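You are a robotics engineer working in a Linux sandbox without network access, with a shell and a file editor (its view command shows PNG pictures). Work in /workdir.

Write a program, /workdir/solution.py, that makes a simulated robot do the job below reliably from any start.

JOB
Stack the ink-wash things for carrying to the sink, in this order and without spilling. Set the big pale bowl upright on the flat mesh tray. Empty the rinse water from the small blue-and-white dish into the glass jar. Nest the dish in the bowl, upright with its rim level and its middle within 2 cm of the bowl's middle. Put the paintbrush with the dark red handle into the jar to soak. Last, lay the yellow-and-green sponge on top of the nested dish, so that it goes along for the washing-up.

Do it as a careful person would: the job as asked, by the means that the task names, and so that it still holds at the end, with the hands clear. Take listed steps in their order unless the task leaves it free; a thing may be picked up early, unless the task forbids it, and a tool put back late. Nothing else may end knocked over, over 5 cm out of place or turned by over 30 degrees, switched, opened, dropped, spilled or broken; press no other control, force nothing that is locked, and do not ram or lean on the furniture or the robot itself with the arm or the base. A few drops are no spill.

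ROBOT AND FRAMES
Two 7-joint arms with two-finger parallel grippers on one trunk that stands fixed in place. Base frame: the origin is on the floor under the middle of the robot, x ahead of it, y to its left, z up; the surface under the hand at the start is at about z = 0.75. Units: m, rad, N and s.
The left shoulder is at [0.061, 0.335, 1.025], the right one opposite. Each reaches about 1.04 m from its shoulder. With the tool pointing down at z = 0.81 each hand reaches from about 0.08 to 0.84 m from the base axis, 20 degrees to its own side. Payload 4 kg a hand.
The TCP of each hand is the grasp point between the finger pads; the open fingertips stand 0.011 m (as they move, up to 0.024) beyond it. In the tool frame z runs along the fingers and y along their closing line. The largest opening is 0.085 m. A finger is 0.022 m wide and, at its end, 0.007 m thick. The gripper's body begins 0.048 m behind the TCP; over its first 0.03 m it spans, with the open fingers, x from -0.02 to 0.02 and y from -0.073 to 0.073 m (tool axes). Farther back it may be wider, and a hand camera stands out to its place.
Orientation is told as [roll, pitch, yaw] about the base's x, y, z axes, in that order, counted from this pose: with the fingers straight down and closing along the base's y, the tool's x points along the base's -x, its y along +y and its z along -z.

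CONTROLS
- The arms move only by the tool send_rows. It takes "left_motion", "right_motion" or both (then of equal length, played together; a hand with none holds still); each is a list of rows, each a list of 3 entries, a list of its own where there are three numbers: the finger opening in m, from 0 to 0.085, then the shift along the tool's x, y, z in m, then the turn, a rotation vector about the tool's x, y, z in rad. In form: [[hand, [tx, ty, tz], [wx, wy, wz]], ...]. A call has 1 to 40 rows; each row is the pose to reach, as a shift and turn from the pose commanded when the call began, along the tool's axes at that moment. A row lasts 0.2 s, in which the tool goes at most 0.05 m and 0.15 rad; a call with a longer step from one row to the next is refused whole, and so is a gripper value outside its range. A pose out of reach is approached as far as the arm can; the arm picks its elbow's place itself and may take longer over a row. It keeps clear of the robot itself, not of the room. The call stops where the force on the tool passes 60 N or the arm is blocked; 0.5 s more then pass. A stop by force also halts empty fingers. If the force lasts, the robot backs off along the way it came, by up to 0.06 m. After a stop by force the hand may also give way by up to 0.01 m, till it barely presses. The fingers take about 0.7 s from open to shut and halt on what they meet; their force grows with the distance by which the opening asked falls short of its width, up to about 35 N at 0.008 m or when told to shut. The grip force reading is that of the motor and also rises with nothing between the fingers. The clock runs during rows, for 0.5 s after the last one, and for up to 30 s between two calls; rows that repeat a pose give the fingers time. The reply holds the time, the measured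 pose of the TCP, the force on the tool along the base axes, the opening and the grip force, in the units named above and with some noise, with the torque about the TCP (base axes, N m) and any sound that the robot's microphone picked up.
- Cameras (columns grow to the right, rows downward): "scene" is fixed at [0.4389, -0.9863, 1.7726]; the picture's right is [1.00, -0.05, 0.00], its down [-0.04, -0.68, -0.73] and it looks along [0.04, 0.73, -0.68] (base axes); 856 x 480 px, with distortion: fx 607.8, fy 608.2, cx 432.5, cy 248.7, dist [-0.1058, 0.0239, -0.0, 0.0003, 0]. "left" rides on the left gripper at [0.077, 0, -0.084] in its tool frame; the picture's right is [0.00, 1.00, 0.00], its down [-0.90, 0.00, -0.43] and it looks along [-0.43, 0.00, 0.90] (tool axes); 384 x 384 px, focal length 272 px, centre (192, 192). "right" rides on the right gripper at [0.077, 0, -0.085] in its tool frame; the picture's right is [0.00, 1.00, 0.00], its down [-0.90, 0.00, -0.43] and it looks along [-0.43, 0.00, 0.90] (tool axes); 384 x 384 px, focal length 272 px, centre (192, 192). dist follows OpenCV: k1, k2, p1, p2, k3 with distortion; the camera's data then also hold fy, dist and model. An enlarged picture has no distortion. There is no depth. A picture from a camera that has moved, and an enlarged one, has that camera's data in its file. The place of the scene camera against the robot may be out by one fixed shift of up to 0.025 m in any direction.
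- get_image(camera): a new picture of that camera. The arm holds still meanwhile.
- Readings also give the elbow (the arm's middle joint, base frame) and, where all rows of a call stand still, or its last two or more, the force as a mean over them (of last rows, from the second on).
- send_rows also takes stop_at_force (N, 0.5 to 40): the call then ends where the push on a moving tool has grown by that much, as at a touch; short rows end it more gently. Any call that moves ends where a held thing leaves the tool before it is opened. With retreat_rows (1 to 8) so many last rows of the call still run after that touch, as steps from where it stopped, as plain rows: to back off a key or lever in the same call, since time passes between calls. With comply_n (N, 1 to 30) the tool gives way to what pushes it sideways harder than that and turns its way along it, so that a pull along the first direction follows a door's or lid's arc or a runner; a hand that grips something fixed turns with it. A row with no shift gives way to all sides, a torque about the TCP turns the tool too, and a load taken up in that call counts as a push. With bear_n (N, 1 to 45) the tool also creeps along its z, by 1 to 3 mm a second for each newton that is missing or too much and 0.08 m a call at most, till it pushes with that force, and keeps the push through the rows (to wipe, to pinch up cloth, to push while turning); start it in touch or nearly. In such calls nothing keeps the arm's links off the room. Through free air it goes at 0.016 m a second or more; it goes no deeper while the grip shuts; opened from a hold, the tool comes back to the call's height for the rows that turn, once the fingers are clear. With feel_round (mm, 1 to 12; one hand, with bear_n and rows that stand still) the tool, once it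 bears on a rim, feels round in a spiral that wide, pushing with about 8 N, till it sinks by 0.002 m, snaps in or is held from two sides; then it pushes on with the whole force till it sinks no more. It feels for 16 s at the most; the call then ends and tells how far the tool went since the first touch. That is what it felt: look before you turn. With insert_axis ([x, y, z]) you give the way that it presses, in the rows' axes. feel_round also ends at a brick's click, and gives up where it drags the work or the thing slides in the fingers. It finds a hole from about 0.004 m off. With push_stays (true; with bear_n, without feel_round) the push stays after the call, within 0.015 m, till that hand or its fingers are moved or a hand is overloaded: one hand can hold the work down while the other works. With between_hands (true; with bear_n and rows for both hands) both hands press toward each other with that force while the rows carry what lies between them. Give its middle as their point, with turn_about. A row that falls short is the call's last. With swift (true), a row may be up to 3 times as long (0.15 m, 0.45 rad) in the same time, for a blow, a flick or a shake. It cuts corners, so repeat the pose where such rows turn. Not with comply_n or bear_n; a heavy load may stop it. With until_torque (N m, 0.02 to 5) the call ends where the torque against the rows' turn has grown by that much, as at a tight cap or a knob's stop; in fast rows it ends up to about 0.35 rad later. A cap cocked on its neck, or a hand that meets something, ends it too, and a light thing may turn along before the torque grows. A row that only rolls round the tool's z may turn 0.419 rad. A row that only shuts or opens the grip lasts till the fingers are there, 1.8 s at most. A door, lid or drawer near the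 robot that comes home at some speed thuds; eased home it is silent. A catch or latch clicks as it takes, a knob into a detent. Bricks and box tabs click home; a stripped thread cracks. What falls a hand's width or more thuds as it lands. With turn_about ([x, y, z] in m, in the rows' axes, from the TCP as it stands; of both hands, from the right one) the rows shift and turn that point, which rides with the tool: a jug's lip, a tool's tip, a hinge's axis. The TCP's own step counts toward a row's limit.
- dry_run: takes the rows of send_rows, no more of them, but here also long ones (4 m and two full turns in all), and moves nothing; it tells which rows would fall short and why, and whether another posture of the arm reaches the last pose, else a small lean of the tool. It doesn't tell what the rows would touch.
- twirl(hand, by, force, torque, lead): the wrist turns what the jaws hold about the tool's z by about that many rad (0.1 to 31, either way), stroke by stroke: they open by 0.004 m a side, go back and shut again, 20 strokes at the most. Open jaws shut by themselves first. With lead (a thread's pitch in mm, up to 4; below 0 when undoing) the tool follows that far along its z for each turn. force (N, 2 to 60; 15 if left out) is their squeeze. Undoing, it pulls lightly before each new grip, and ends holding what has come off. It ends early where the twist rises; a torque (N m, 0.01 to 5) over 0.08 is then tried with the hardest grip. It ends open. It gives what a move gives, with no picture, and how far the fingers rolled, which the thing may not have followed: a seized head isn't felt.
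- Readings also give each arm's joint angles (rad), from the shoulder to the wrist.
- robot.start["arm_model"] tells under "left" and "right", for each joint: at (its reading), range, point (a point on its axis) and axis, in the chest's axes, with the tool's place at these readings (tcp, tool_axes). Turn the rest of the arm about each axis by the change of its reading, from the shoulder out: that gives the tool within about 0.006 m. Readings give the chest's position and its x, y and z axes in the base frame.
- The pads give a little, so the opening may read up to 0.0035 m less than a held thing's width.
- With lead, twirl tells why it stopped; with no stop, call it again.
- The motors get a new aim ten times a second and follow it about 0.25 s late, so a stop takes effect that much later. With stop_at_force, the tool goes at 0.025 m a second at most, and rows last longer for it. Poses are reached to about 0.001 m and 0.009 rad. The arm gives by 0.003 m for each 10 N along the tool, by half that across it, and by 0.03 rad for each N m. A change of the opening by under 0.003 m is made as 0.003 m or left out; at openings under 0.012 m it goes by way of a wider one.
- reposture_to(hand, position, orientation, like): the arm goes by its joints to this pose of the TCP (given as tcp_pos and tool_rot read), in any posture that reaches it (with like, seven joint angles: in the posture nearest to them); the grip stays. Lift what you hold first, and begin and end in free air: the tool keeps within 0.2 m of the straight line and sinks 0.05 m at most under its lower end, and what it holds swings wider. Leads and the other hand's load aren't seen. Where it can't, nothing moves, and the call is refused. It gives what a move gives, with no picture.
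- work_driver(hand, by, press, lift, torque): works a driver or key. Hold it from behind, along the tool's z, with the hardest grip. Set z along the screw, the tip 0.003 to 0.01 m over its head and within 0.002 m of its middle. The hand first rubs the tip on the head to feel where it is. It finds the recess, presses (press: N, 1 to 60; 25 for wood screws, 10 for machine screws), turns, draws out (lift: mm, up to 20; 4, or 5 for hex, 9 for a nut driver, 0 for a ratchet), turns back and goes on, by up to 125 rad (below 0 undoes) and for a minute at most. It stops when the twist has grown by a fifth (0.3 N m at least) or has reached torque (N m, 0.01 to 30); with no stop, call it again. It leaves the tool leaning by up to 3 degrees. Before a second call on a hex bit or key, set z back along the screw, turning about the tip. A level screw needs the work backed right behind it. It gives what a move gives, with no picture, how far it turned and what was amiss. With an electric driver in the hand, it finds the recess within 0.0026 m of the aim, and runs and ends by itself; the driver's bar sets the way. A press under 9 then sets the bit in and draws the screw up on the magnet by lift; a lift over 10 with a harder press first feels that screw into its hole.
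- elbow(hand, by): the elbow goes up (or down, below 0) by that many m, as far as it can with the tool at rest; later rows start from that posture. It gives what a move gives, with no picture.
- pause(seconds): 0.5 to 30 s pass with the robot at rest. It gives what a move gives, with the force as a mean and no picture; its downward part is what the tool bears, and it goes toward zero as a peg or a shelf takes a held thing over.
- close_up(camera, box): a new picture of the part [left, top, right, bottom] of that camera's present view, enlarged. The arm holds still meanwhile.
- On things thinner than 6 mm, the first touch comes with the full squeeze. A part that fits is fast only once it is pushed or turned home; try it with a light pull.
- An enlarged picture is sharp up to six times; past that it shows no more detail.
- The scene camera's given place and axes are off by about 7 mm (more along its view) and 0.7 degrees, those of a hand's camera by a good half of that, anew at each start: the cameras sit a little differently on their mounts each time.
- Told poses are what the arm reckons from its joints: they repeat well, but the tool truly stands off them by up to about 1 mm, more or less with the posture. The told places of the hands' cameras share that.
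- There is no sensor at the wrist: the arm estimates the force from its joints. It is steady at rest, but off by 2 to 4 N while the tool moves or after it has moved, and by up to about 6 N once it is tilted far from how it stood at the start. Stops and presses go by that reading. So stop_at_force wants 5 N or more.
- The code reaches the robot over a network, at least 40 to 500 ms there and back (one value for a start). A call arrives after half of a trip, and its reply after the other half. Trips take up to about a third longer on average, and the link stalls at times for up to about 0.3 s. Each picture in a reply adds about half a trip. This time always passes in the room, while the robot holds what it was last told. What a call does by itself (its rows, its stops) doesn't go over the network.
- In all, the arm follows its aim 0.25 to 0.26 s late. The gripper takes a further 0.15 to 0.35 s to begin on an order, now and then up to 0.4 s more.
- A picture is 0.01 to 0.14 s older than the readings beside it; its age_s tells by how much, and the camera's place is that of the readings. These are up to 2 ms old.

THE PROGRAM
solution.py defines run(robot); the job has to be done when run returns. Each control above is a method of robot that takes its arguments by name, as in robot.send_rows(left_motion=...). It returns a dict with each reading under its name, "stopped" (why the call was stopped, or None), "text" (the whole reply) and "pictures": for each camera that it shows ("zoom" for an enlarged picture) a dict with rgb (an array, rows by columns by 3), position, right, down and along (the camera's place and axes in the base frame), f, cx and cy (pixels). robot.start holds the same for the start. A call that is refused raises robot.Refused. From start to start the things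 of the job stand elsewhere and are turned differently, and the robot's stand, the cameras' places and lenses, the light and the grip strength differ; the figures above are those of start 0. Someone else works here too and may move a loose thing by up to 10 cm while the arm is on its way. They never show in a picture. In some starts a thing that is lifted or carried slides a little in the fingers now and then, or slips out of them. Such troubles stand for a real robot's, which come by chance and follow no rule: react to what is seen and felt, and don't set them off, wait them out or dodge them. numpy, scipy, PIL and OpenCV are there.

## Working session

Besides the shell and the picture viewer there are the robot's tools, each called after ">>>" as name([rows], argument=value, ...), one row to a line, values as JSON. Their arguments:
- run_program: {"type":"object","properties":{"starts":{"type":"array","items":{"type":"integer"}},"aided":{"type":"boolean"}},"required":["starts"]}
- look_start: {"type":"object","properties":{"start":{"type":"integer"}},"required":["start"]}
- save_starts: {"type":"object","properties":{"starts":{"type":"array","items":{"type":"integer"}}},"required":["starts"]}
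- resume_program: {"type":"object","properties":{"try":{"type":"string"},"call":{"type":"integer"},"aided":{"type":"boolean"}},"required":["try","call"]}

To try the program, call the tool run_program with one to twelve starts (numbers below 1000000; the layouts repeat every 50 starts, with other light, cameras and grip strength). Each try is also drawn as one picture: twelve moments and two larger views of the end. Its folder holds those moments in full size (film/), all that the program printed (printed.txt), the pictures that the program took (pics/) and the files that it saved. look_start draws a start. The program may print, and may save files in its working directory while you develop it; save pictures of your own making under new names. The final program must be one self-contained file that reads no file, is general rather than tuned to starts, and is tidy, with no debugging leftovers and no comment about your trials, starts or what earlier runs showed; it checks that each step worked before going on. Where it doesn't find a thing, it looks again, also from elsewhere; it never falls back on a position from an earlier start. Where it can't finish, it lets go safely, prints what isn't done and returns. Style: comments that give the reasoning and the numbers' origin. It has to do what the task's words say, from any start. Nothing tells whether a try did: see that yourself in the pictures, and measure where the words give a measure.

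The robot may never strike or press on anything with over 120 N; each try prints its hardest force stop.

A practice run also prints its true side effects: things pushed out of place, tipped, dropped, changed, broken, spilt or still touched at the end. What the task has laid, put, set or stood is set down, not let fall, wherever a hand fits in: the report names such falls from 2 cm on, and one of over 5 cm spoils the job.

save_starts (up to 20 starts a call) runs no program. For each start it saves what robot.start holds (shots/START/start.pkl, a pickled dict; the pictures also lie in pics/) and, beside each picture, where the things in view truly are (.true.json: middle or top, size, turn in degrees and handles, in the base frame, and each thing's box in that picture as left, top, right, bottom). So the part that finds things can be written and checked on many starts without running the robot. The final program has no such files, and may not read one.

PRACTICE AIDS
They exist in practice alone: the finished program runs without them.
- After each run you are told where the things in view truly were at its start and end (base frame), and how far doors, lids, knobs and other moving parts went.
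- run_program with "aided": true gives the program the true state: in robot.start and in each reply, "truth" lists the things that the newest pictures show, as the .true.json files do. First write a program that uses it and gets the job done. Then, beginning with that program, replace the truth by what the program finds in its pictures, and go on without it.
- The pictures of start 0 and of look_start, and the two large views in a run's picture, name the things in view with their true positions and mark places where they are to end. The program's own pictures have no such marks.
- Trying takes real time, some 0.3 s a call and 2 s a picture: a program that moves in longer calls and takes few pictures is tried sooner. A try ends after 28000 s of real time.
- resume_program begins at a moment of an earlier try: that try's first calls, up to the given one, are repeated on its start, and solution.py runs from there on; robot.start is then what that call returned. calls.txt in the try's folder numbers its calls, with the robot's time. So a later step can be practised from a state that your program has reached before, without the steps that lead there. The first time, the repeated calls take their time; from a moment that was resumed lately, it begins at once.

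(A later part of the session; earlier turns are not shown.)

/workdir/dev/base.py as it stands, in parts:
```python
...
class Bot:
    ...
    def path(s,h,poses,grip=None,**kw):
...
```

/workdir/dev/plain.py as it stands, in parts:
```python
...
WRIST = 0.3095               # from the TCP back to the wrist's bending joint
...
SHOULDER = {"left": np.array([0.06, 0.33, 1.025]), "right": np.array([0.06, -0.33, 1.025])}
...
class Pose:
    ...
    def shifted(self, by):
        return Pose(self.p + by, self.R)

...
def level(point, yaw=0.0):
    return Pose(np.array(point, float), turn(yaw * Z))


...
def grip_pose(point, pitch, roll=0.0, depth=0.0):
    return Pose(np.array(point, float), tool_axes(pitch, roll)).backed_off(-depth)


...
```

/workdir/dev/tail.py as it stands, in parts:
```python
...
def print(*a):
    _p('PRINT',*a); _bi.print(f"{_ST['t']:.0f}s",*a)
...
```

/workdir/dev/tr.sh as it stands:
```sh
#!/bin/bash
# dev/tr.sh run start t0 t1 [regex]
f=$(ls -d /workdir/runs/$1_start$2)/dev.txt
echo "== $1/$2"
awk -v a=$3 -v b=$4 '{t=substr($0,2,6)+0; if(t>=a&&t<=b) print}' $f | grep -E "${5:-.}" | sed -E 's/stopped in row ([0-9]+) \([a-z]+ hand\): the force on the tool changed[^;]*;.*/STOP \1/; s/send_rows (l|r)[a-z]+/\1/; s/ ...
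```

```bash
cd /workdir && W=420 dev/tr.sh 007 12 128 137; W=420 dev/tr.sh 007 7 85 93; W=330 dev/tr.sh 007 8 322 339; W=330 dev/tr.sh 007 5 358 374;  W=330 dev/tr.sh 007 2 300 329
```

```text
== 007/12
[128.1 c 49] r 21 [0.494 -0.207 0.773] J [-0.19 0.82 -0.26 1.8 -0.39 0.68 2.11] op 0.0852 F [1.8, -1.8, 0.9]
[129.9 c 50] r 3 [0.494 -0.207 0.774] J [-0.19 0.82 -0.26 1.8 -0.39 0.69 2.11] op 0.0751 F [1.9, -1.6, 2.1]
[131.9 c 51] r 6 [0.494 -0.207 0.804] J [-0.19 0.75 -0.26 1.79 -0.38 0.75 2.07] op 0.0751 F [0.0, -0.3, -3.3]
[131.9 c 52] #21 load dish seen [0.493 -0.206 0.803] tilt 0.6 err [-0.7 0.7 -3.6] tt 0 true in tool [-0.005 0. 0.009]
[131.9 c 52] > bring right jar 
[131.9 c 52] chose 6 of 24 cost 0.00 strain [0.062 0.1 0.013 0.001 0.002 0. 0. 0. 0. 0. 0. 0. 0. 0. 0. 0. 0. 0. 0.014 0.151] crowd [0.0, 0.0, 0.0, 0.0, 0.0, 0.0, 0.0, 0.0, 0.0, 0.0, 0.0, 0.0, 0.0, 0.0, 0.0, 0.0, 0.0, 0.0, 0.0, 0.0] J [0.97 1.08 0. 1.5 0.6 1.82 0.3]
[135.9 c 53] r 29 [0.469 -0.21 0.884] J [-0.21 0.55 -0.26 1.83 -0.4 0.89 2.01] op 0.0601 F [0.7, 0.7, -0.4] stopped in row 14 (right hand): the held thing left the tool; the commanded pose is now the measured one
[135.9 c 54] #22 load dish NOT SEEN [0.469 -0.21 0.883] tilt 0.7 err [13.7 5. 107.] tt 0 true in tool [-0.054 -0.014 0.108]
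[135.9 c 54] PRINT Trouble: the dish is not in the right hand
[135.9 c 54] > recover 
== 007/7
[86.7 c 32] l 21 [0.546 0.142 0.794] J [0.17 0.9 -0.25 1.35 0.09 1.07 0.92] op 0.0352 F [-1.8, -2.9, -1.8]
[88.5 c 33] l 3 [0.546 0.142 0.794] J [0.17 0.9 -0.25 1.36 0.09 1.06 0.92] op 0.004 F [-2.4, -3.3, -1.4]
[90.3 c 34] l 6 [0.546 0.142 0.824] J [0.17 0.86 -0.26 1.33 0.09 1.13 0.92] op 0.004 F [-2.7, -2.2, -2.2]
[90.3 c 35] > take left bowl
[90.3 c 35] > bring left tray 
[90.3 c 35] chose 23 of 24 cost 0.00 strain [0. 0.] crowd [0.0, 0.0] J [-0.46 0.79 0. 1.5 -0.18 0.99 0.84]
[92.5 c 36] l 25 [0.546 0.226 0.827] J [0.02 0.79 -0.19 1.45 0.02 1.06 0.91] op 0.0 F [-1.7, -2.0, 0.6] stopped in row 8 (left hand): the held thing left the tool; the commanded pose is now the measured one
[92.5 c 37] PRINT Trouble: the bowl is not in the left hand
[92.5 c 37] > recover 
== 007/8
[326.8 c139] r 22 [0.523 -0.213 0.903] J [2.85 -0.64 2.36 1.66 0.51 1.03 -0.73] op 0.0476 F [-2.4, -0.2, -0.1]
[330.5 c140] r 22 [0.452 -0.029 0.809] J [3.06 -1.3 1.62 1.74 1.36 1.45 -1.5] op 0.0476 F [-1.4, 0.3, 0.3] right hand out of reach, approached as far as the arm can: row 15 (row 15: joint 1 at its end (1 is at the shoulder); short by 0.016 m and 0.017 rad)
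[330.5 c140] PRINT Trouble: the right arm fell short
[330.5 c140] > recover 
[333.7 c141] r 13 [0.451 -0.029 0.892] J [3.06 -1.18 1.52 1.66 1.22 1.56 -1.43] op 0.0476 F [-2.8, 0.4, -2.2]
[333.7 c142] #52 load sponge seen [0.451 -0.029 0.891] tilt 1.8 err [-0. -0.3 -0.5] tt None true in tool [-0. -0. 0.014]
[333.7 c142] > lay_sponge
[333.7 c142] > take right sponge
[333.7 c142] > set_aside right 
[333.7 c142] chose 22 of 312 cost 0.00 strain [0. 0.] crowd [0.0, 0.0] J [0.85 0.8 0. 1.6 0.11 0.73 -1.46]
[335.4 c143] r 14 [0.449 -0.026 0.886] J [3.06 -1.13 1.6 1.68 1.19 1.48 -1.47] op 0.0476 F [-1.8, -0.3, -1.1] right hand out of reach, approached as far as the arm can: row 3 (row 3: joint 1 at its end (1 is at the shoulder); short by 0.008 m and 0.035 rad)
[335.4 c143] PRINT Trouble: the right arm fell short
[335.4 c143] > recover 
[336.6 c144] r 3 [0.449 -0.026 0.891] J [3.06 -1.12 1.59 1.67 1.18 1.48 -1.46] op 0.0476 F [-2.0, 0.1, -2.0]
[336.6 c145] #53 load sponge seen [0.45 -0.026 0.891] tilt 1.4 err [0.5 0.2 -0.4] tt None true in tool [-0.001 0. 0.014]
[336.6 c145] > lay_sponge
[336.6 c145] > take right sponge
[336.6 c145] > set_aside right 
[336.6 c145] chose 20 of 312 cost 0.00 strain [0.005 0.007] crowd [0.0, 0.0] J [0.85 0.81 0. 1.56 0.11 0.78 -1.98]
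[338.3 c146] r 22 [0.448 -0.024 0.889] J [3.06 -1.12 1.6 1.67 1.18 1.47 -1.51] op 0.0476 F [-1.6, -0.4, -0.7] right hand out of reach, approached as far as the arm can: row 3 (row 3: joint 1 at its end (1 is at the shoulder); short by 0.004 m and 0.035 rad)
[338.3 c146] PRINT Trouble: the right arm fell short
[338.3 c146] > recover 
== 007/5
[359.6 c143] r 21 [0.653 -0.258 0.774] J [2.91 -1.08 2.3 1.37 1.07 1.12 -1.87] op 0.0847 F [1.2, -2.3, 0.7]
[361.4 c144] r 3 [0.653 -0.257 0.776] J [2.91 -1.08 2.3 1.37 1.07 1.12 -1.87] op 0.0484 F [0.7, -1.6, 3.4]
[363.2 c145] r 6 [0.653 -0.257 0.804] J [2.9 -1.04 2.27 1.36 1.04 1.17 -1.84] op 0.048 F [0.0, -0.9, 0.8]
[363.2 c146] #54 load sponge seen [0.654 -0.26 0.804] tilt 3.0 err [0.3 -1.4 -1.1] tt None true in tool [-0.003 -0. 0.013]
[363.2 c146] > set_aside right 
[363.2 c146] chose 22 of 312 cost 0.00 strain [0. 0.] crowd [0.0, 0.0] J [1.01 0.77 0. 1.7 0.39 0.71 -1.84]
[367.9 c147] r 27 [0.499 -0.085 0.812] J [3.06 -1.31 1.64 1.72 1.48 1.62 -2.35] op 0.048 F [1.1, -0.9, 1.4] right hand out of reach, approached as far as the arm can: row 15 (row 15: joint 1 at its end (1 is at the shoulder); short by 0.012 m and 0.017 rad)
[367.9 c147] PRINT Trouble: the right arm fell short
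[367.9 c147] > recover 
[371.0 c148] r 12 [0.498 -0.085 0.892] J [3.05 -1.18 1.54 1.64 1.35 1.72 -2.28] op 0.048 F [1.0, 0.1, -0.5]
[371.0 c149] #55 load sponge seen [0.5 -0.088 0.892] tilt 1.7 err [0.3 -1.3 -1.1] tt None true in tool [-0.003 -0. 0.013]
[371.0 c149] > lay_sponge
[371.0 c149] > take right sponge
[371.0 c149] > set_aside right 
[371.0 c149] chose 20 of 312 cost 0.00 strain [0.099 0.114] crowd [0.0, 0.0] J [0.99 0.83 0. 1.55 0.29 0.9 -2.24]
[372.8 c150] r 14 [0.496 -0.083 0.89] J [3.06 -1.16 1.58 1.64 1.33 1.68 -2.28] op 0.048 F [0.4, -0.4, 0.5] right hand out of reach, approached as far as the arm can: row 2 (row 2: joint 1 at its end (1 is at the shoulder); short by 0.008 m and 0.017 rad)
[372.8 c150] PRINT Trouble: the right arm fell short
[372.8 c150] > recover 
[374.0 c151] r 3 [0.496 -0.082 0.892] J [3.06 -1.16 1.58 1.64 1.32 1.68 -2.28] op 0.048 F [0.3, -0.4, 0.6]
[374.0 c152] #56 load sponge seen [0.497 -0.085 0.892] tilt 1.7 err [0.7 -1.5 -0.8] tt None true in tool [-0.003 -0. 0.013]
[374.0 c152] > lay_sponge
[374.0 c152] > take right sponge
[374.0 c152] > set_aside right 
[374.0 c152] chose 0 of 312 cost 0.00 strain [0.063 0.135] crowd [0.0, 0.0] J [0.99 0.71 0. 1.85 0.48 0.48 -1.41]
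== 007/2
[300.4 c121] r 25 [0.337 -0.317 0.998] J [1.58 1.16 1.17 1.99 0.31 1.27 1.05] op 0.0081 F [0.4, -0.9, -0.6]
[300.4 c122] #46 load brush seen [0.339 -0.342 0.955] tilt 63.0 err [1.3 -15.4 -1.4] tt 72 true in tool [0.041 -0.001 0.014]
[300.4 c122] #46 confirm jar m0.00 s0.00 [0.339 -0.384 0.843] tilt 1.2 err [-0. -1.5 -0.5] tt 0
[300.4 c122] > locate right jar
[300.4 c122] chose 10 of 48 cost 0.00 strain [0. 0.] crowd [0.0, 0.0] J [0.15 0.35 0. 1.58 0.37 1.35 1.05]
[308.8 c123] r 36 [0.399 -0.357 1.02] J [1.21 0.37 1.31 1.84 0.02 1.23 1.39] op 0.0081 F [1.3, -0.2, -0.1]
[308.8 c124] #47 load brush seen [0.408 -0.333 0.977] tilt 0.8 err [-0.3 -6.6 -14.9] tt 11 true in tool [0.04 -0. 0.014]
[308.8 c124] #47 best jar m0.99 s1.00 [0.339 -0.384 0.844] tilt 0.0 err [1.1 -0.8 0.] tt 0
[312.4 c125] r 13 [0.476 -0.378 1.023] J [0.89 0.53 1.16 1.61 -0.1 1.28 1.55] op 0.0081 F [1.3, -0.2, -0.8]
[312.4 c126] #48 load brush seen [0.485 -0.352 0.979] tilt 0.4 err [0.2 -6.2 -14.7] tt 13 true in tool [0.041 -0.001 0.014]
[312.4 c126] #48 fit jar m0.99 s1.00 [0.339 -0.384 0.843] tilt 1.2 err [0.9 -2. -0.3] tt 0
[312.4 c126] chose 16 of 24 cost 3.00 strain [0.033 0. 0. 0.] crowd [0.0, 0.0, 0.0, 0.0] J [-1.19 1.09 0. 2.09 -0.87 1.48 0.02]
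[318.6 c127] r 32 [0.413 -0.38 1.022] J [0.1 0.75 0.36 1.18 -0.04 2.05 0.24] op 0.0081 F [0.5, -1.5, 2.6] right hand out of reach, approached as far as the arm can: row 23 (row 23: joint 6 at its end (1 is at the shoulder); short by 0.004 m and 0.07 rad)
[320.1 c128] r 39 [0.41 -0.381 1.023] J [-0.05 0.73 0.1 1.18 0.02 2.05 0.08] op 0.0081 F [1.2, -1.3, 0.2] right hand out of reach, approached as far as the arm can: row 5 (row 5: joint 6 at its end (1 is at the shoulder); short by 0.002 m and 0.07 rad)
[320.1 c128] PRINT Trouble: the right arm fell short
[320.1 c128] > recover 
[321.4 c129] r 3 [0.41 -0.381 1.023] J [-0.05 0.73 0.1 1.18 0.02 2.05 0.08] op 0.0081 F [1.2, -1.3, 0.0]
[321.4 c130] #49 load brush seen [0.417 -0.384 0.972] tilt 24.5 err [-10.7 -0.6 -10.7] tt 37 true in tool [0.041 -0. 0.014]
[321.4 c130] > soak_brush
[321.4 c130] > take right brush
[321.4 c130] > bring right jar 
[321.4 c130] chose 6 of 24 cost 3.00 strain [0.112 0. 0. 0.] crowd [0.0, 0.0, 0.0, 0.0] J [0.78 1.1 0. 2.05 0.83 1.52 -0.03]
[323.5 c131] r 32 [0.408 -0.379 1.025] J [0.14 0.75 0.42 1.19 -0.03 2.05 0.29] op 0.0081 F [1.2, -1.0, 2.4] right hand out of reach, approached as far as the arm can: row 5 (row 5: joint 6 at its end (1 is at the shoulder); short by 0.003 m and 0.052 rad)
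[323.5 c131] PRINT Trouble: the right arm fell short
[323.5 c131] > recover 
[324.7 c132] r 3 [0.408 -0.379 1.024] J [0.14 0.75 0.42 1.19 -0.03 2.05 0.29] op 0.0081 F [0.8, -1.0, 2.0]
[324.7 c133] #50 load brush seen [0.416 -0.381 0.974] tilt 23.3 err [-8.8 -1.7 -10.4] tt 38 true in tool [0.041 -0.001 0.015]
[324.7 c133] > soak_brush
[324.7 c133] > take right brush
[324.7 c133] > bring right jar 
[324.7 c133] chose 16 of 24 cost 3.00 strain [0.064 0. 0. 0.] crowd [0.0, 0.0, 0.0, 0.0] J [-1.2 1.13 0. 2.08 -0.87 1.51 0.03]
[326.7 c134] r 21 [0.406 -0.379 1.024] J [0.05 0.73 0.27 1.19 -0. 2.05 0.19] op 0.0081 F [1.1, 0.7, 2.6] right hand out of reach, approached as far as the arm can: row 4 (row 4: joint 6 at its end (1 is at the shoulder); short by 0.002 m and 0.087 rad)
[328.3 c135] r 39 [0.404 -0.381 1.025] J [-0.05 0.72 0.1 1.19 0.02 2.05 0.08] op 0.0081 F [0.7, -0.7, 0.4] right hand out of reach, approached as far as the arm can: row 5 (row 5: joint 6 at its end (1 is at the shoulder); short by 0.002 m and 0.07 rad)
[328.3 c135] PRINT Trouble: the right arm fell short
[328.3 c135] > recover 
```

```bash
cd /workdir && f(){ dev/tr.sh 007 $1 $2 $3 "send_rows right|repos|^[^#]*> " | sed -E 's/ op .*//; s/^\[([0-9]+)\.[0-9] c ?[0-9]+\]/\1/' ; }; f 8 225 327; f 2 240 301; grep -rl "elbow(" dev/*.py
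```

```text
== 007/8
226 r 17 [0.366 -0.392 0.969] J [-0.28 0.09 0.22 2.09 -0.36 1. 1.75]
228 r 5 [0.437 -0.433 0.968] J [-0.31 0.26 0.23 1.87 -0.4 1.06 1.78]
228 > take right brush
228 > locate right brush
232 r 14 [0.555 -0.111 0.877] J [0.23 0.7 -0.05 1.45 -0.29 1.01 1.72]
235 r 5 [0.632 -0.091 0.878] J [0.24 0.88 -0.02 1.08 -0.29 1.2 1.68]
240 r 25 [0.608 -0.043 0.851] J [0.85 0.8 0.58 1.47 -0.48 0.75 0.01]
246 r 25 [0.584 0.006 0.824] J [1. 1.2 1.03 0.88 -0.69 1.49 -1.82]
251 r 19 [0.584 -0.005 0.781] J [1. 1.24 1. 0.96 -0.7 1.39 -1.79]
252 r 3 [0.584 -0.006 0.781] J [1. 1.24 1. 0.96 -0.7 1.39 -1.79]
254 r 7 [0.584 -0.005 0.776] J [1. 1.24 0.99 0.96 -0.71 1.38 -1.79]
255 r 3 [0.584 -0.005 0.776] J [1. 1.24 0.99 0.96 -0.71 1.38 -1.79]
256 r 3 [0.584 -0.005 0.776] J [1. 1.24 0.99 0.96 -0.71 1.38 -1.79]
258 r 6 [0.585 -0.005 0.805] J [0.99 1.2 1. 0.94 -0.68 1.43 -1.79]
258 > bring right jar 
266 r 33 [0.396 -0.405 1.01] J [-0.01 0.32 1.19 2.22 -1.04 1.49 -0.63]
268 r 7 [0.453 -0.35 1.008] J [0.04 0.42 1.09 2.29 -1.31 1.54 -0.55]
274 r 26 [0.452 -0.353 0.96] J [-0. 0.53 1.04 2.33 -1.35 1.5 -0.44]
280 r 26 [0.44 -0.362 0.898] J [-0.16 0.74 0.94 2.39 -1.43 1.58 -0.18]
283 r 3 [0.44 -0.363 0.897] J [-0.16 0.74 0.94 2.39 -1.43 1.58 -0.17]
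284 r 6 [0.405 -0.398 0.931] J [-0.26 0.65 1.02 2.35 -1.24 1.61 -0.2]
284 > inspect_jar
284 > locate right jar
289 r 21 [0.394 -0.363 0.966] J [0.37 0.45 1.02 1.84 -0.57 1.43 -0.37]
294 r 21 [0.381 -0.326 0.969] J [0.93 -0.12 0.85 2.25 0.17 0.69 -0.18]
296 r 5 [0.381 -0.406 0.968] J [0.95 -0.14 1.17 2.23 0.09 0.69 0.17]
296 > lay_sponge
296 > take right sponge
296 > locate right sponge
303 r 26 [0.533 -0.403 0.903] J [2.14 -0.93 1.9 1.59 0.63 1.2 1.28]
305 r 5 [0.613 -0.403 0.902] J [2.33 -1.03 1.97 1.27 0.65 1.33 1.34]
312 r 29 [0.578 -0.352 0.824] J [2.67 -0.82 2.48 1.57 0.58 0.95 -0.64]
316 r 21 [0.579 -0.352 0.774] J [2.69 -0.9 2.52 1.6 0.65 0.85 -0.69]
319 r 3 [0.58 -0.352 0.776] J [2.69 -0.9 2.52 1.6 0.65 0.85 -0.69]
321 r 6 [0.579 -0.352 0.804] J [2.68 -0.85 2.5 1.59 0.6 0.9 -0.66]
321 > set_aside right 
326 r 22 [0.523 -0.213 0.903] J [2.85 -0.64 2.36 1.66 0.51 1.03 -0.73]
== 007/2
247 r 28 [0.767 -0.298 0.878] J [0.44 1.09 0.92 0.88 -0.63 1.23 -0.6]
249 r 5 [0.709 -0.354 0.878] J [0.48 0.96 0.93 1.22 -0.64 1.05 -0.41]
255 r 24 [0.693 -0.364 0.864] J [0.16 0.94 0.49 1.02 -0.4 1.25 1.02]
260 r 24 [0.782 -0.378 0.824] J [0.12 1.1 0.29 0.79 -0.06 1.11 2.09]
265 r 19 [0.79 -0.387 0.781] J [0.1 1.17 0.31 0.76 -0.1 1.06 2.12]
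266 r 3 [0.79 -0.387 0.781] J [0.1 1.17 0.31 0.77 -0.1 1.06 2.12]
268 r 7 [0.79 -0.387 0.778] J [0.1 1.18 0.3 0.77 -0.1 1.06 2.12]
269 r 3 [0.79 -0.388 0.778] J [0.1 1.18 0.3 0.77 -0.1 1.05 2.12]
271 r 3 [0.791 -0.388 0.778] J [0.1 1.18 0.3 0.76 -0.1 1.06 2.12]
273 r 6 [0.791 -0.388 0.806] J [0.09 1.15 0.3 0.74 -0.09 1.11 2.12]
273 > bring right jar 
280 r 32 [0.338 -0.325 0.997] J [1.57 1.02 1.15 2.02 0.34 1.24 1.03]
280 > locate right jar
285 r 21 [0.363 -0.368 1.008] J [1.31 0.6 1.27 1.92 0.2 1.24 1.2]
290 r 21 [0.38 -0.403 1.005] J [1. 0.27 1.3 1.9 -0.05 1.18 1.35]
294 r 13 [0.449 -0.443 1.008] J [0.66 0.46 1.15 1.68 -0.21 1.25 1.56]
300 r 25 [0.337 -0.317 0.998] J [1.58 1.16 1.17 1.99 0.31 1.27 1.05]
300 > locate right jar
```

```bash
cd /workdir && grep -n "258\.\|296\.\|326\." runs/007_start8/calls.txt | cut -c1-100 | head; cat > solution.py <<'EOF'
import numpy as np
def run(robot):
    def show(tag,r):
        print(tag,r['t'],r['right_tcp_pos'],r['right_tool_rot'],np.round(r['right_joint angles'],2),r['right_elbow'],[l[:200] for l in r['text'].split('\n') if not l.startswith(('left_','right_','chest','t:','left joints','right joints'))])
    show('pause',robot.pause(seconds=0.5))
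    for by in (0.3,0.3,-0.03,0.05):
        try: show(by,robot.elbow(hand='right',by=by))
        except robot.Refused as e: print('refused',e)
EOF
```

```text
112:112 258.7 s send_rows
113:113 258.8 s get_image
127:127 296.3 s send_rows
128:128 296.4 s get_image
139:139 326.8 s send_rows
```

>>> resume_program(try="007_start8", call=112)

```text
start 8: the program ran to its end; ended at 266 s after 5 calls; force stops 0; side effects: wash brush is still touched; picture: runs/008_start8/film.png
truly, at the start (base frame, m): water bowl middle [0.422, 0.046, 0.775], turned -98.0 degrees; mesh tray middle [0.396, 0.456, 0.758], turned -83.0 degrees; ink dish middle [0.45, -0.134, 0.763], turned 82.0 degrees; water jar middle [0.432, -0.371, 0.797], turned -38.0 degrees; water bowl top [0.422, 0.046, 0.754], turned -98.0 degrees; wash brush middle [0.587, -0.053, 0.754], turned -87.0 degrees; sponge middle [0.578, -0.352, 0.766]; list card middle [0.655, -0.015, 0.751], turned -95.0 degrees
truly, at the end (base frame, m): water bowl middle [0.395, 0.459, 0.792], turned -68.0 degrees; mesh tray middle [0.396, 0.456, 0.758], turned -83.0 degrees; ink dish middle [0.394, 0.458, 0.784], turned 147.0 degrees; water jar middle [0.432, -0.371, 0.797], turned -38.0 degrees; wash brush middle [0.587, -0.053, 0.783], turned -87.0 degrees; sponge middle [0.578, -0.352, 0.766]; list card middle [0.655, -0.015, 0.751], turned -95.0 degrees; wash card middle [0.665, -0.17, 0.751], turned -88.0 degrees; swatch card middle [0.775, 0.005, 0.751], turned -86.0 degrees; mixing tile middle [0.778, -0.165, 0.753], turned -93.0 degrees; ruler middle [0.858, -0.09, 0.751], turned -91.0 degrees; pen cap middle [0.828, 0.188, 0.757], turned 24.0 degrees; sketchbook cover middle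 [0.73, 0.269, 0.751], turned to -0.0 degrees (shut 0.0, open 90.0); flower page middle [0.732, 0.273, 0.764], turned to -0.0 degrees (shut 0.0, open 184.0); sketchbook middle [0.726, 0.272, 0.761], turned -124.0 degrees; pink ink brush pen middle [0.804, 0.253, 0.769], turned 24.0 degrees
truly, parts that move: flower page turns from 0 (shut) to 184 (open) degrees: -0 at the start, -0 to -0 on the way, -0 at the end; sketchbook cover turns from 0 (shut) to 90 (open) degrees: -0 at the start, -0 to -0 on the way, -0 at the end; highlighter button slides from 0 (shut) to 12 (open) mm: -0 at the start, -0 to -0 on the way, -0 at the end
pause 259.8 [0.5845, -0.0052, 0.8049] [0.0, 0.246, 1.619] [ 0.99  1.2   1.    0.94 -0.68  1.42 -1.79] [0.2821, -0.004, 1.171] []
0.3 262.0 [0.5848, -0.005, 0.8053] [0.0, 0.246, 1.619] [ 0.76  1.07  0.28  0.92 -0.04  1.3  -2.12] [0.332, -0.08, 1.225] ['right hand out of reach, approached as far as the arm can: row 1']
0.3 262.9 [0.5846, -0.0051, 0.8048] [0.0, 0.246, 1.619] [ 0.76  1.07  0.28  0.92 -0.04  1.3  -2.11] [0.3322, -0.0788, 1.2252] ['right hand out of reach, approached as far as the arm can: row 1']
-0.03 264.6 [0.5846, -0.0054, 0.8054] [0.0, 0.246, 1.618] [ 0.93  1.14  0.77  0.93 -0.47  1.36 -1.89] [0.296, -0.0269, 1.196] []
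0.05 266.2 [0.5849, -0.0053, 0.8053] [0.001, 0.246, 1.618] [ 0.79  1.08  0.36  0.92 -0.11  1.31 -2.08] [0.326, -0.071, 1.2221] ['right hand out of reach, approached as far as the arm can: row 1']
```

>>> resume_program(try="007_start8", call=127)

```text
start 8: the program ran to its end; ended at 303 s after 5 calls; force stops 0; side effects: none; picture: runs/009_start8/film.png
truly, at the start (base frame, m): water bowl middle [0.422, 0.046, 0.775], turned -98.0 degrees; mesh tray middle [0.396, 0.456, 0.758], turned -83.0 degrees; ink dish middle [0.45, -0.134, 0.763], turned 82.0 degrees; water jar middle [0.432, -0.371, 0.797], turned -38.0 degrees; water bowl top [0.422, 0.046, 0.754], turned -98.0 degrees; wash brush middle [0.587, -0.053, 0.754], turned -87.0 degrees; sponge middle [0.578, -0.352, 0.766]; list card middle [0.655, -0.015, 0.751], turned -95.0 degrees
truly, at the end (base frame, m): water bowl middle [0.395, 0.459, 0.792], turned -68.0 degrees; mesh tray middle [0.396, 0.456, 0.758], turned -83.0 degrees; ink dish middle [0.394, 0.458, 0.784], turned 147.0 degrees; water jar middle [0.432, -0.371, 0.797], turned -38.0 degrees; water bowl top [0.395, 0.459, 0.771], turned -68.0 degrees; wash brush middle [0.446, -0.356, 0.836], turned -134.0 degrees; sponge middle [0.578, -0.352, 0.766]; eraser middle [0.67, 0.665, 0.756], turned -18.0 degrees; case of medium leads middle [0.762, 0.571, 0.753], turned -54.0 degrees; wash card middle [0.665, -0.17, 0.751], turned -88.0 degrees; flower page middle [0.732, 0.273, 0.764], turned to -0.0 degrees (shut 0.0, open 184.0); sketchbook middle [0.726, 0.272, 0.761], turned -124.0 degrees; sketchbook cover middle [0.73, 0.269, 0.751], turned to -0.0 degrees (shut 0.0, open 90.0); highlighter button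 middle [0.798, 0.523, 0.757], slid to -0.0 (shut 0.0, open 0.012); soft drawing pencil middle [0.695, 0.724, 0.753], turned -95.0 degrees
truly, parts that move: sketchbook cover turns from 0 (shut) to 90 (open) degrees: -0 at the start, -0 to -0 on the way, -0 at the end; flower page turns from 0 (shut) to 184 (open) degrees: -0 at the start, -0 to -0 on the way, -0 at the end; highlighter button slides from 0 (shut) to 12 (open) mm: -0 at the start, -0 to -0 on the way, -0 at the end
pause 297.4 [0.3808, -0.406, 0.9677] [0.0, 0.279, 3.138] [ 0.94 -0.14  1.17  2.23  0.1   0.69  0.17] [0.037, -0.3769, 1.442] []
0.3 298.2 [0.3809, -0.406, 0.9678] [0.0, 0.279, 3.138] [ 0.94 -0.14  1.17  2.23  0.1   0.69  0.17] [0.037, -0.3769, 1.442] ['right hand out of reach, approached as far as the arm can: row 1']
0.3 299.1 [0.3808, -0.406, 0.9678] [0.0, 0.279, 3.138] [ 0.94 -0.14  1.17  2.23  0.1   0.69  0.17] [0.037, -0.3769, 1.442] ['right hand out of reach, approached as far as the arm can: row 1']
-0.03 301.0 [0.3809, -0.4058, 0.9678] [-0.002, 0.281, 3.138] [ 1.31 -0.39  1.3   2.23  0.54  0.79 -0.32] [0.03, -0.483, 1.4159] []
0.05 302.7 [0.381, -0.4059, 0.9678] [0.0, 0.279, 3.138] [ 1.04 -0.17  1.24  2.23  0.17  0.7   0.1 ] [0.0351, -0.392, 1.4401] ['right hand out of reach, approached as far as the arm can: row 1']
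```

```bash
cd /workdir && for s in 1 3 4 5 6 8 9 10 11 12; do dev/tr.sh 007 $s 230 460 "load brush|confirm jar|PRINT.*brush" | sed -E 's/^\[([0-9]+)\.[0-9] c ?[0-9]+\]/\1/; s/load brush //; s/seen \[[^]]*\]//; s/true in tool//; s/(confirm jar m[0-9.]+ s[0-9.]+).*(err.*) tt.*/\1 \2/; s/PRINT Trouble://' | head -9; done
```

```text
== 007/1
252 #42  tilt 2.7 err [0.2 -0.3 0.] tt 0  [0.041 -0. 0.022]
260 #43  tilt 65.2 err [0.1 3. 0.8] tt 62  [0.043 0. 0.02]
260 #43 confirm jar m0.93 s0.19 err [0.2 0. 1.4]
262 #44  tilt 66.4 err [-0.6 3. -0.9] tt 62  [0.041 -0. 0.02]
274 #45  tilt 64.5 err [0.1 3. -0.9] tt 61  [0.042 0. 0.02]
274 #45 confirm jar m0.45 s0.88 err [1.3 2.7 1.4]
274  the brush is not in the jar
278 #46  tilt 63.7 err [0.3 2.2 0.4] tt 62  [0.042 0. 0.022]
== 007/3
283 #50  tilt 1.3 err [0.4 2.1 -0.4] tt 1  [0.043 0. 0.021]
289 #51  tilt 66.1 err [1.3 1.9 0.3] tt 64  [0.042 0. 0.02]
289 #51 confirm jar m0.96 s0.28 err [-1.2 -1. 0.9]
292 #52  tilt 65.8 err [2.4 4.5 0.6] tt 63  [0.042 0. 0.02]
303 #53  tilt 65.8 err [3.3 4.9 0.6] tt 62  [0.042 0.001 0.02]
303 #53 confirm jar m0.44 s0.86 err [1.9 -0. 0.9]
303  the brush is not in the jar
307 #54  tilt 67.1 err [2.5 4.8 -1.6] tt 63  [0.042 0. 0.02]
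== 007/4
309 #49  tilt 3.9 err [-0.2 6.2 12.3] tt 11  [0.057 0. 0.052]
315 #50  tilt 66.6 err [-5.3 -5.9 9.9] tt 71  [0.056 0. 0.052]
315 #50 confirm jar m1.00 s0.56 err [0.6 -0.4 0.1]
317 #51  tilt 68.5 err [-4.6 -5.7 8.] tt 69  [0.056 0. 0.052]
329 #52  tilt 64.8 err [0.5 0.8 -0.9] tt 62  [0.058 -0. 0.047]
329 #53  tilt 64.1 err [0.8 1.3 -1.] tt 62  [0.058 -0.001 0.047]
329 #53 confirm jar m1.00 s0.86 err [0.6 0.1 0.1]
== 007/5
278 #42  tilt 1.3 err [-0.4 -1.5 0.1] tt 1  [0.036 -0.001 0.043]
284 #43  tilt 67.5 err [-0.2 -2.5 -0.] tt 66  [0.036 0. 0.045]
284 #43 confirm jar m0.95 s0.72 err [0.1 -4.4 1.3]
307 #44  tilt 0.5 err [1.8 -0.6 2.] tt 2  [0.036 -0.002 0.045]
311 #45  tilt 0.5 err [1.2 -0.2 2.8] tt 2  [0.036 -0.001 0.045]
316 #46  tilt 67.5 err [0.1 2.8 0.1] tt 63  [0.035 -0.001 0.046]
316 #46 confirm jar m1.00 s0.72 err [1.6 3.7 1.5]
319 #47  tilt 69.5 err [-0.5 3.3 -2.3] tt 61  [0.035 -0. 0.046]
== 007/6
305 #46  tilt 1.8 err [0.3 1.1 0.5] tt 1  [0.042 0.001 0.034]
314 #47  tilt 69.7 err [-0.3 0.2 -1.2] tt 63  [0.042 0. 0.034]
314 #47 confirm jar m0.84 s0.62 err [-0. 0.7 0.4]
318 #48  tilt 67.5 err [0.2 0.9 -3.] tt 59  [0.042 -0. 0.034]
331 #49  tilt 66.5 err [-0.2 0.5 -4.] tt 57  [0.041 -0. 0.034]
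331 #49 confirm jar m0.73 s0.88 err [-1.4 0. 0.4]
== 007/8
258 #42  tilt 1.3 err [0.2 0.6 -0.3] tt 2  [0.041 -0. 0.033]
266 #43  tilt 55.9 err [0.9 1.3 -0.3] tt 64  [0.04 -0.001 0.033]
266 #43 confirm jar m0.95 s0.65 err [-0.6 -1. 1.1]
268 #44  tilt 68.5 err [2.1 1.3 -0.8] tt 73  [0.041 0. 0.033]
280 #45  tilt 68.6 err [2. 2.4 -2.4] tt 69  [0.041 -0.001 0.033]
280 #45 confirm jar m0.58 s0.86 err [1.1 1. 1.2]
== 007/9
311 #43  tilt 1.2 err [1.2 -0.7 -0.7] tt 14  [0.041 -0. 0.021]
332 #44  tilt 66.3 err [0.9 3. -0.3] tt 65  [0.041 0.001 0.02]
332 #44 confirm jar m0.75 s0.11 err [1.8 -0.4 0.6]
336 #45  tilt 66.3 err [1.1 2.6 -1.3] tt 64  [0.04 0.001 0.021]
349 #46  tilt 65.1 err [0.9 2.5 -2.1] tt 63  [0.04 0. 0.021]
349 #46 confirm jar m0.39 s0.86 err [1.5 3.2 0.7]
349  the brush is not in the jar
354 #47  tilt 66.2 err [1. 3.1 -1.3] tt 64  [0.04 0.001 0.021]
== 007/10
284 #42  tilt 0.7 err [0.4 -1. -0.3] tt 1  [0.042 -0. 0.034]
292 #43  tilt 68.8 err [1. -1.6 -1.2] tt 64  [0.042 -0. 0.033]
292 #43 confirm jar m0.91 s0.60 err [1.8 -1. 0.4]
296 #44  tilt 68.2 err [0.7 -1.5 -2.6] tt 61  [0.042 -0. 0.034]
308 #45  tilt 68.1 err [0.9 -1.2 -4.] tt 57  [0.042 -0. 0.034]
308 #45 confirm jar m0.77 s0.86 err [1.2 0.3 0.4]
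== 007/11
258 #42  tilt 0.2 err [0.4 -0.5 0.3] tt 2  [0.04 -0.001 0.034]
265 #43  tilt 69.0 err [0. 0.9 0.4] tt 68  [0.039 -0.001 0.035]
265 #43 confirm jar m1.00 s0.53 err [0.9 -0.2 0.5]
268 #44  tilt 70.0 err [-0.4 0.8 -2.3] tt 64  [0.039 -0. 0.035]
281 #45  tilt 68.2 err [-0.3 -0.1 -3.8] tt 59  [0.04 0. 0.035]
281 #45 confirm jar m0.96 s0.88 err [0.2 -0.3 0.5]
== 007/12
317 #51  tilt 1.4 err [-2. -1. -10.] tt 2  [0.042 -0. 0.019]
328 #52  tilt 69.6 err [4.4 -8.4 -4.4] tt 64  [0.041 0. 0.02]
328 #52 confirm jar m0.90 s0.29 err [1.5 -0. 0.3]
331 #53  tilt 68.4 err [4.9 -8. -5.1] tt 59  [0.041 -0. 0.02]
344 #54  tilt 65.7 err [4.3 -7.7 -6.7] tt 57  [0.041 0. 0.02]
344 #54 confirm jar m0.47 s0.88 err [-0.1 1. 0.6]
344  the brush is not in the jar
349 #55  tilt 67.0 err [4.7 -8.3 -6.1] tt 58  [0.041 0. 0.021]
```

```bash
cd /workdir && dev/tr.sh 007 7 262 285 | tail -12 | sed -E 's/ J \[[^]]*\] op/ op/'; dev/tr.sh 007 7 300 319 | tail -10| sed -E 's/ J \[[^]]*\] op/ op/'; python dev/ov.py 4 1.0 007_start7 51 56 007_start12 51 52 007_start2 42 46 007_start9 43 44 007_start4 49 50 007_start6 46 48
```

```text
[266.0 c126] r 5 [0.849 -0.205 0.875] op 0.0852 F [0.1, 0.9, -0.1]
[266.0 c127] #50 fit brush m0.95 s1.00 [0.899 -0.145 0.754] tilt 4.2 err [0.1 0.4 -0.2] tt 0
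[266.0 c127] chose 21 of 276 cost 3.95 strain [0.32 0.846] crowd [0.0, 0.2] J [0.19 1.43 0. 0.26 -0.21 1.03 -1.62]
[273.7 c128] r 34 [0.872 -0.123 0.819] op 0.03 F [-2.2, -0.7, 1.3]
[273.7 c129] #51 confirm brush m0.96 s0.86 [0.898 -0.144 0.754] tilt 0.0 err [-0.6 1.2 0.] tt 0
[278.5 c130] r 19 [0.887 -0.112 0.782] op 0.03 F [-0.3, -1.4, 1.7] STOP 19
[280.1 c131] r 3 [0.887 -0.112 0.782] op 0.014 F [-0.4, -1.3, 0.9]
[281.7 c132] r 7 [0.887 -0.112 0.78] op 0.014 F [-0.7, -1.4, 1.7] STOP 5
[282.8 c133] r 3 [0.887 -0.111 0.78] op 0.014 F [-1.1, -1.1, 2.8]
[284.4 c134] r 3 [0.888 -0.111 0.781] op 0.0 F [-1.7, -1.3, 4.5]
[284.4 c134] PRINT Trouble: the fingers missed the brush
[284.4 c134] > recover 
[301.2 c144] chose 22 of 276 cost 4.62 strain [0.213 0.74] crowd [0.2, 0.7] J [0.2 1.41 0. 0.32 -0.21 0.95 -1.62]
[307.6 c145] r 27 [0.879 -0.122 0.817] op 0.03 F [-2.5, -0.3, 3.9]
[307.6 c146] #56 confirm brush m0.99 s0.86 [0.909 -0.142 0.754] tilt 0.0 err [-0. 3.1 -1.] tt 90
[312.1 c147] r 19 [0.896 -0.11 0.782] op 0.0304 F [-4.7, 0.5, 5.1]
[313.9 c148] r 3 [0.896 -0.11 0.78] op 0.0144 F [-3.4, 1.3, 3.6]
[315.4 c149] r 7 [0.896 -0.11 0.78] op 0.0144 F [-2.6, 1.0, 1.9] STOP 5
[316.6 c150] r 3 [0.896 -0.11 0.78] op 0.014 F [-1.8, 1.3, 2.1]
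[318.4 c151] r 3 [0.896 -0.109 0.782] op 0.0 F [-2.1, -1.1, 3.5]
[318.4 c151] PRINT Trouble: the fingers missed the brush
[318.4 c151] > recover 
```

View /workdir/dev/m1.png

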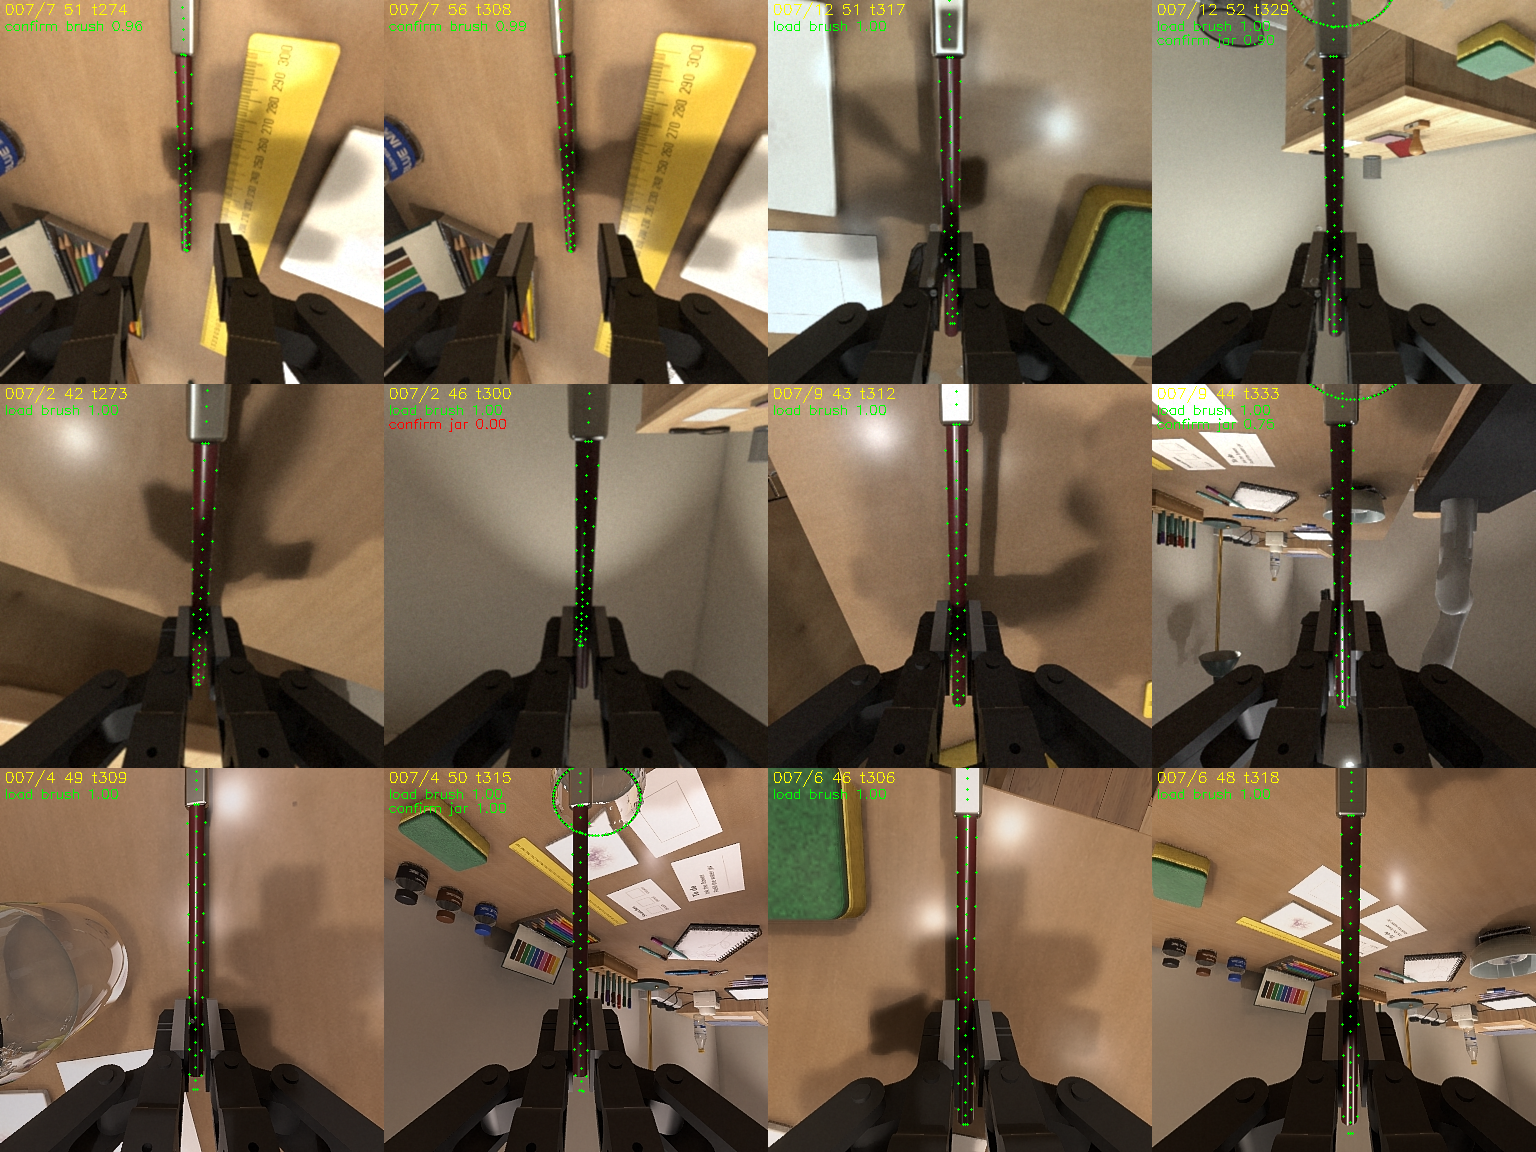

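```bash
cd /workdir && python - <<'EOF'
import sys; sys.path.insert(0,'dev')
from plain import *
place=level((0.899,-0.145,0.754),np.radians(-89))
for x in (-0.04,-0.02,0,0.02):
  for phi in (0,0.3,-0.3,0.6,-0.6):
    out=[]
    for pitch in (-0.45,-0.25,0,0.25,0.45):
        for roll in np.arange(0,0.6,0.01):
            t=(place@level(x*X,phi)@grip_pose(0*X,pitch,roll,-0.022)).shifted(0.004*Z)
            if np.linalg.norm(t(-WRIST*Z)-SHOULDER['right'])<0.731: break
        out.append(round(float(roll),2))
    print(x,phi,out)
EOF
```

```text
-0.04 0 [0.4, 0.4, 0.45, 0.57, 0.59]
-0.04 0.3 [0.58, 0.48, 0.43, 0.45, 0.5]
-0.04 -0.3 [0.27, 0.36, 0.53, 0.59, 0.59]
-0.04 0.6 [0.59, 0.59, 0.47, 0.38, 0.35]
-0.04 -0.6 [0.17, 0.37, 0.59, 0.59, 0.59]
-0.02 0 [0.39, 0.39, 0.43, 0.54, 0.59]
-0.02 0.3 [0.58, 0.47, 0.42, 0.42, 0.47]
-0.02 -0.3 [0.26, 0.34, 0.5, 0.59, 0.59]
-0.02 0.6 [0.59, 0.59, 0.46, 0.36, 0.32]
-0.02 -0.6 [0.15, 0.35, 0.59, 0.59, 0.59]
0 0 [0.39, 0.38, 0.42, 0.51, 0.59]
0 0.3 [0.58, 0.47, 0.41, 0.4, 0.44]
0 -0.3 [0.26, 0.33, 0.48, 0.59, 0.59]
0 0.6 [0.59, 0.59, 0.45, 0.34, 0.3]
0 -0.6 [0.14, 0.33, 0.59, 0.59, 0.59]
0.02 0 [0.39, 0.37, 0.4, 0.49, 0.59]
0.02 0.3 [0.58, 0.47, 0.4, 0.38, 0.42]
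0.02 -0.3 [0.25, 0.32, 0.45, 0.59, 0.59]
0.02 0.6 [0.59, 0.59, 0.44, 0.33, 0.27]
0.02 -0.6 [0.14, 0.31, 0.59, 0.59, 0.59]
```

```bash
cd /workdir && W=300 dev/tr.sh 007 4 225 238 | tail -9; dev/tr.sh 007 11 118 158 "send_rows|pause" | sed -E 's/ op .*//'; python dev/ov.py 4 1.0 007_start11 -20 -21 -22 -23 -24 -25 -26 -39
```

```text
[225.0 c 97] chose 16 of 24 cost 0.00 strain [0.302 1.347] crowd [0.0, 0.0] J [0.09 0.43 0. 2.47 -0.32 0.3 2.32]
[229.2 c 98] l 15 [0.295 0.282 0.866] J [-0.56 0.28 -0.76 2.36 0.17 0.62 1.77] op 0.0736 F [0.1, -0.5, 0.6]
[229.2 c 99] #38 load dish seen [0.296 0.282 0.871] tilt 6.9 err [-0.2 -1.6 0.9] tt 5 true in tool [-0.003 0.001 0.009]
[229.2 c 99] #38 confirm bowl m0.82 s0.53 [0.294 0.281 0.818] tilt 1.8 err [-1.7 -1.1 0.8] tt 0
[229.2 c 99] > set_down left 
[231.2 c100] l 6 [0.294 0.281 0.866] J [-0.56 0.19 -0.77 2.45 0.18 0.48 1.75] op 0.0736 F [0.6, 0.3, 0.0]
[237.0 c101] l 34 [0.296 0.279 0.804] J [-0.74 1.01 -1.5 2.53 1.36 1.02 0.37] op 0.0731 F [0.4, -0.6, 0.7] left hand out of reach, approached as far as the arm can: row 23 (row 23: joint 4 at its end (1 is at the shoulder); short by 0.005 m and 0.0 rad)
[237.0 c101] PRINT Trouble: the left arm fell short
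[237.0 c101] > recover 
== 007/11
[118.0 c 49] r 21 [0.383 -0.277 0.773] J [-0.59 0.78 -0.54 2.12 -0.09 0.52 2.07]
[119.7 c 50] r 3 [0.383 -0.277 0.773] J [-0.6 0.77 -0.54 2.12 -0.09 0.52 2.07]
[121.6 c 51] r 6 [0.383 -0.277 0.803] J [-0.62 0.7 -0.57 2.11 -0.1 0.6 2.05]
[129.0 c 53] r 30 [0.461 -0.125 0.899] J [-0.24 0.73 -0.64 1.62 -0.12 1.05 1.86]
[135.0 c 56] r 23 [0.459 -0.117 0.881] J [0.31 0.56 -0.33 1.72 0.31 0.93 1.3]
[140.7 c 58] r 22 [0.453 -0.109 0.887] J [0.9 0.73 -0.07 1.64 0.74 1.26 0.71]
[146.2 c 60] r 21 [0.443 -0.093 0.89] J [1.2 1.1 0.12 1.45 0.87 1.65 0.54]
[149.5 c 62] pause right 0 [0.443 -0.093 0.89] J [1.2 1.1 0.12 1.45 0.87 1.65 0.53]
[157.4 c 63] r 36 [0.461 -0.124 0.881] J [-0.3 0.81 -0.67 1.62 -0.16 1.03 1.95]
```

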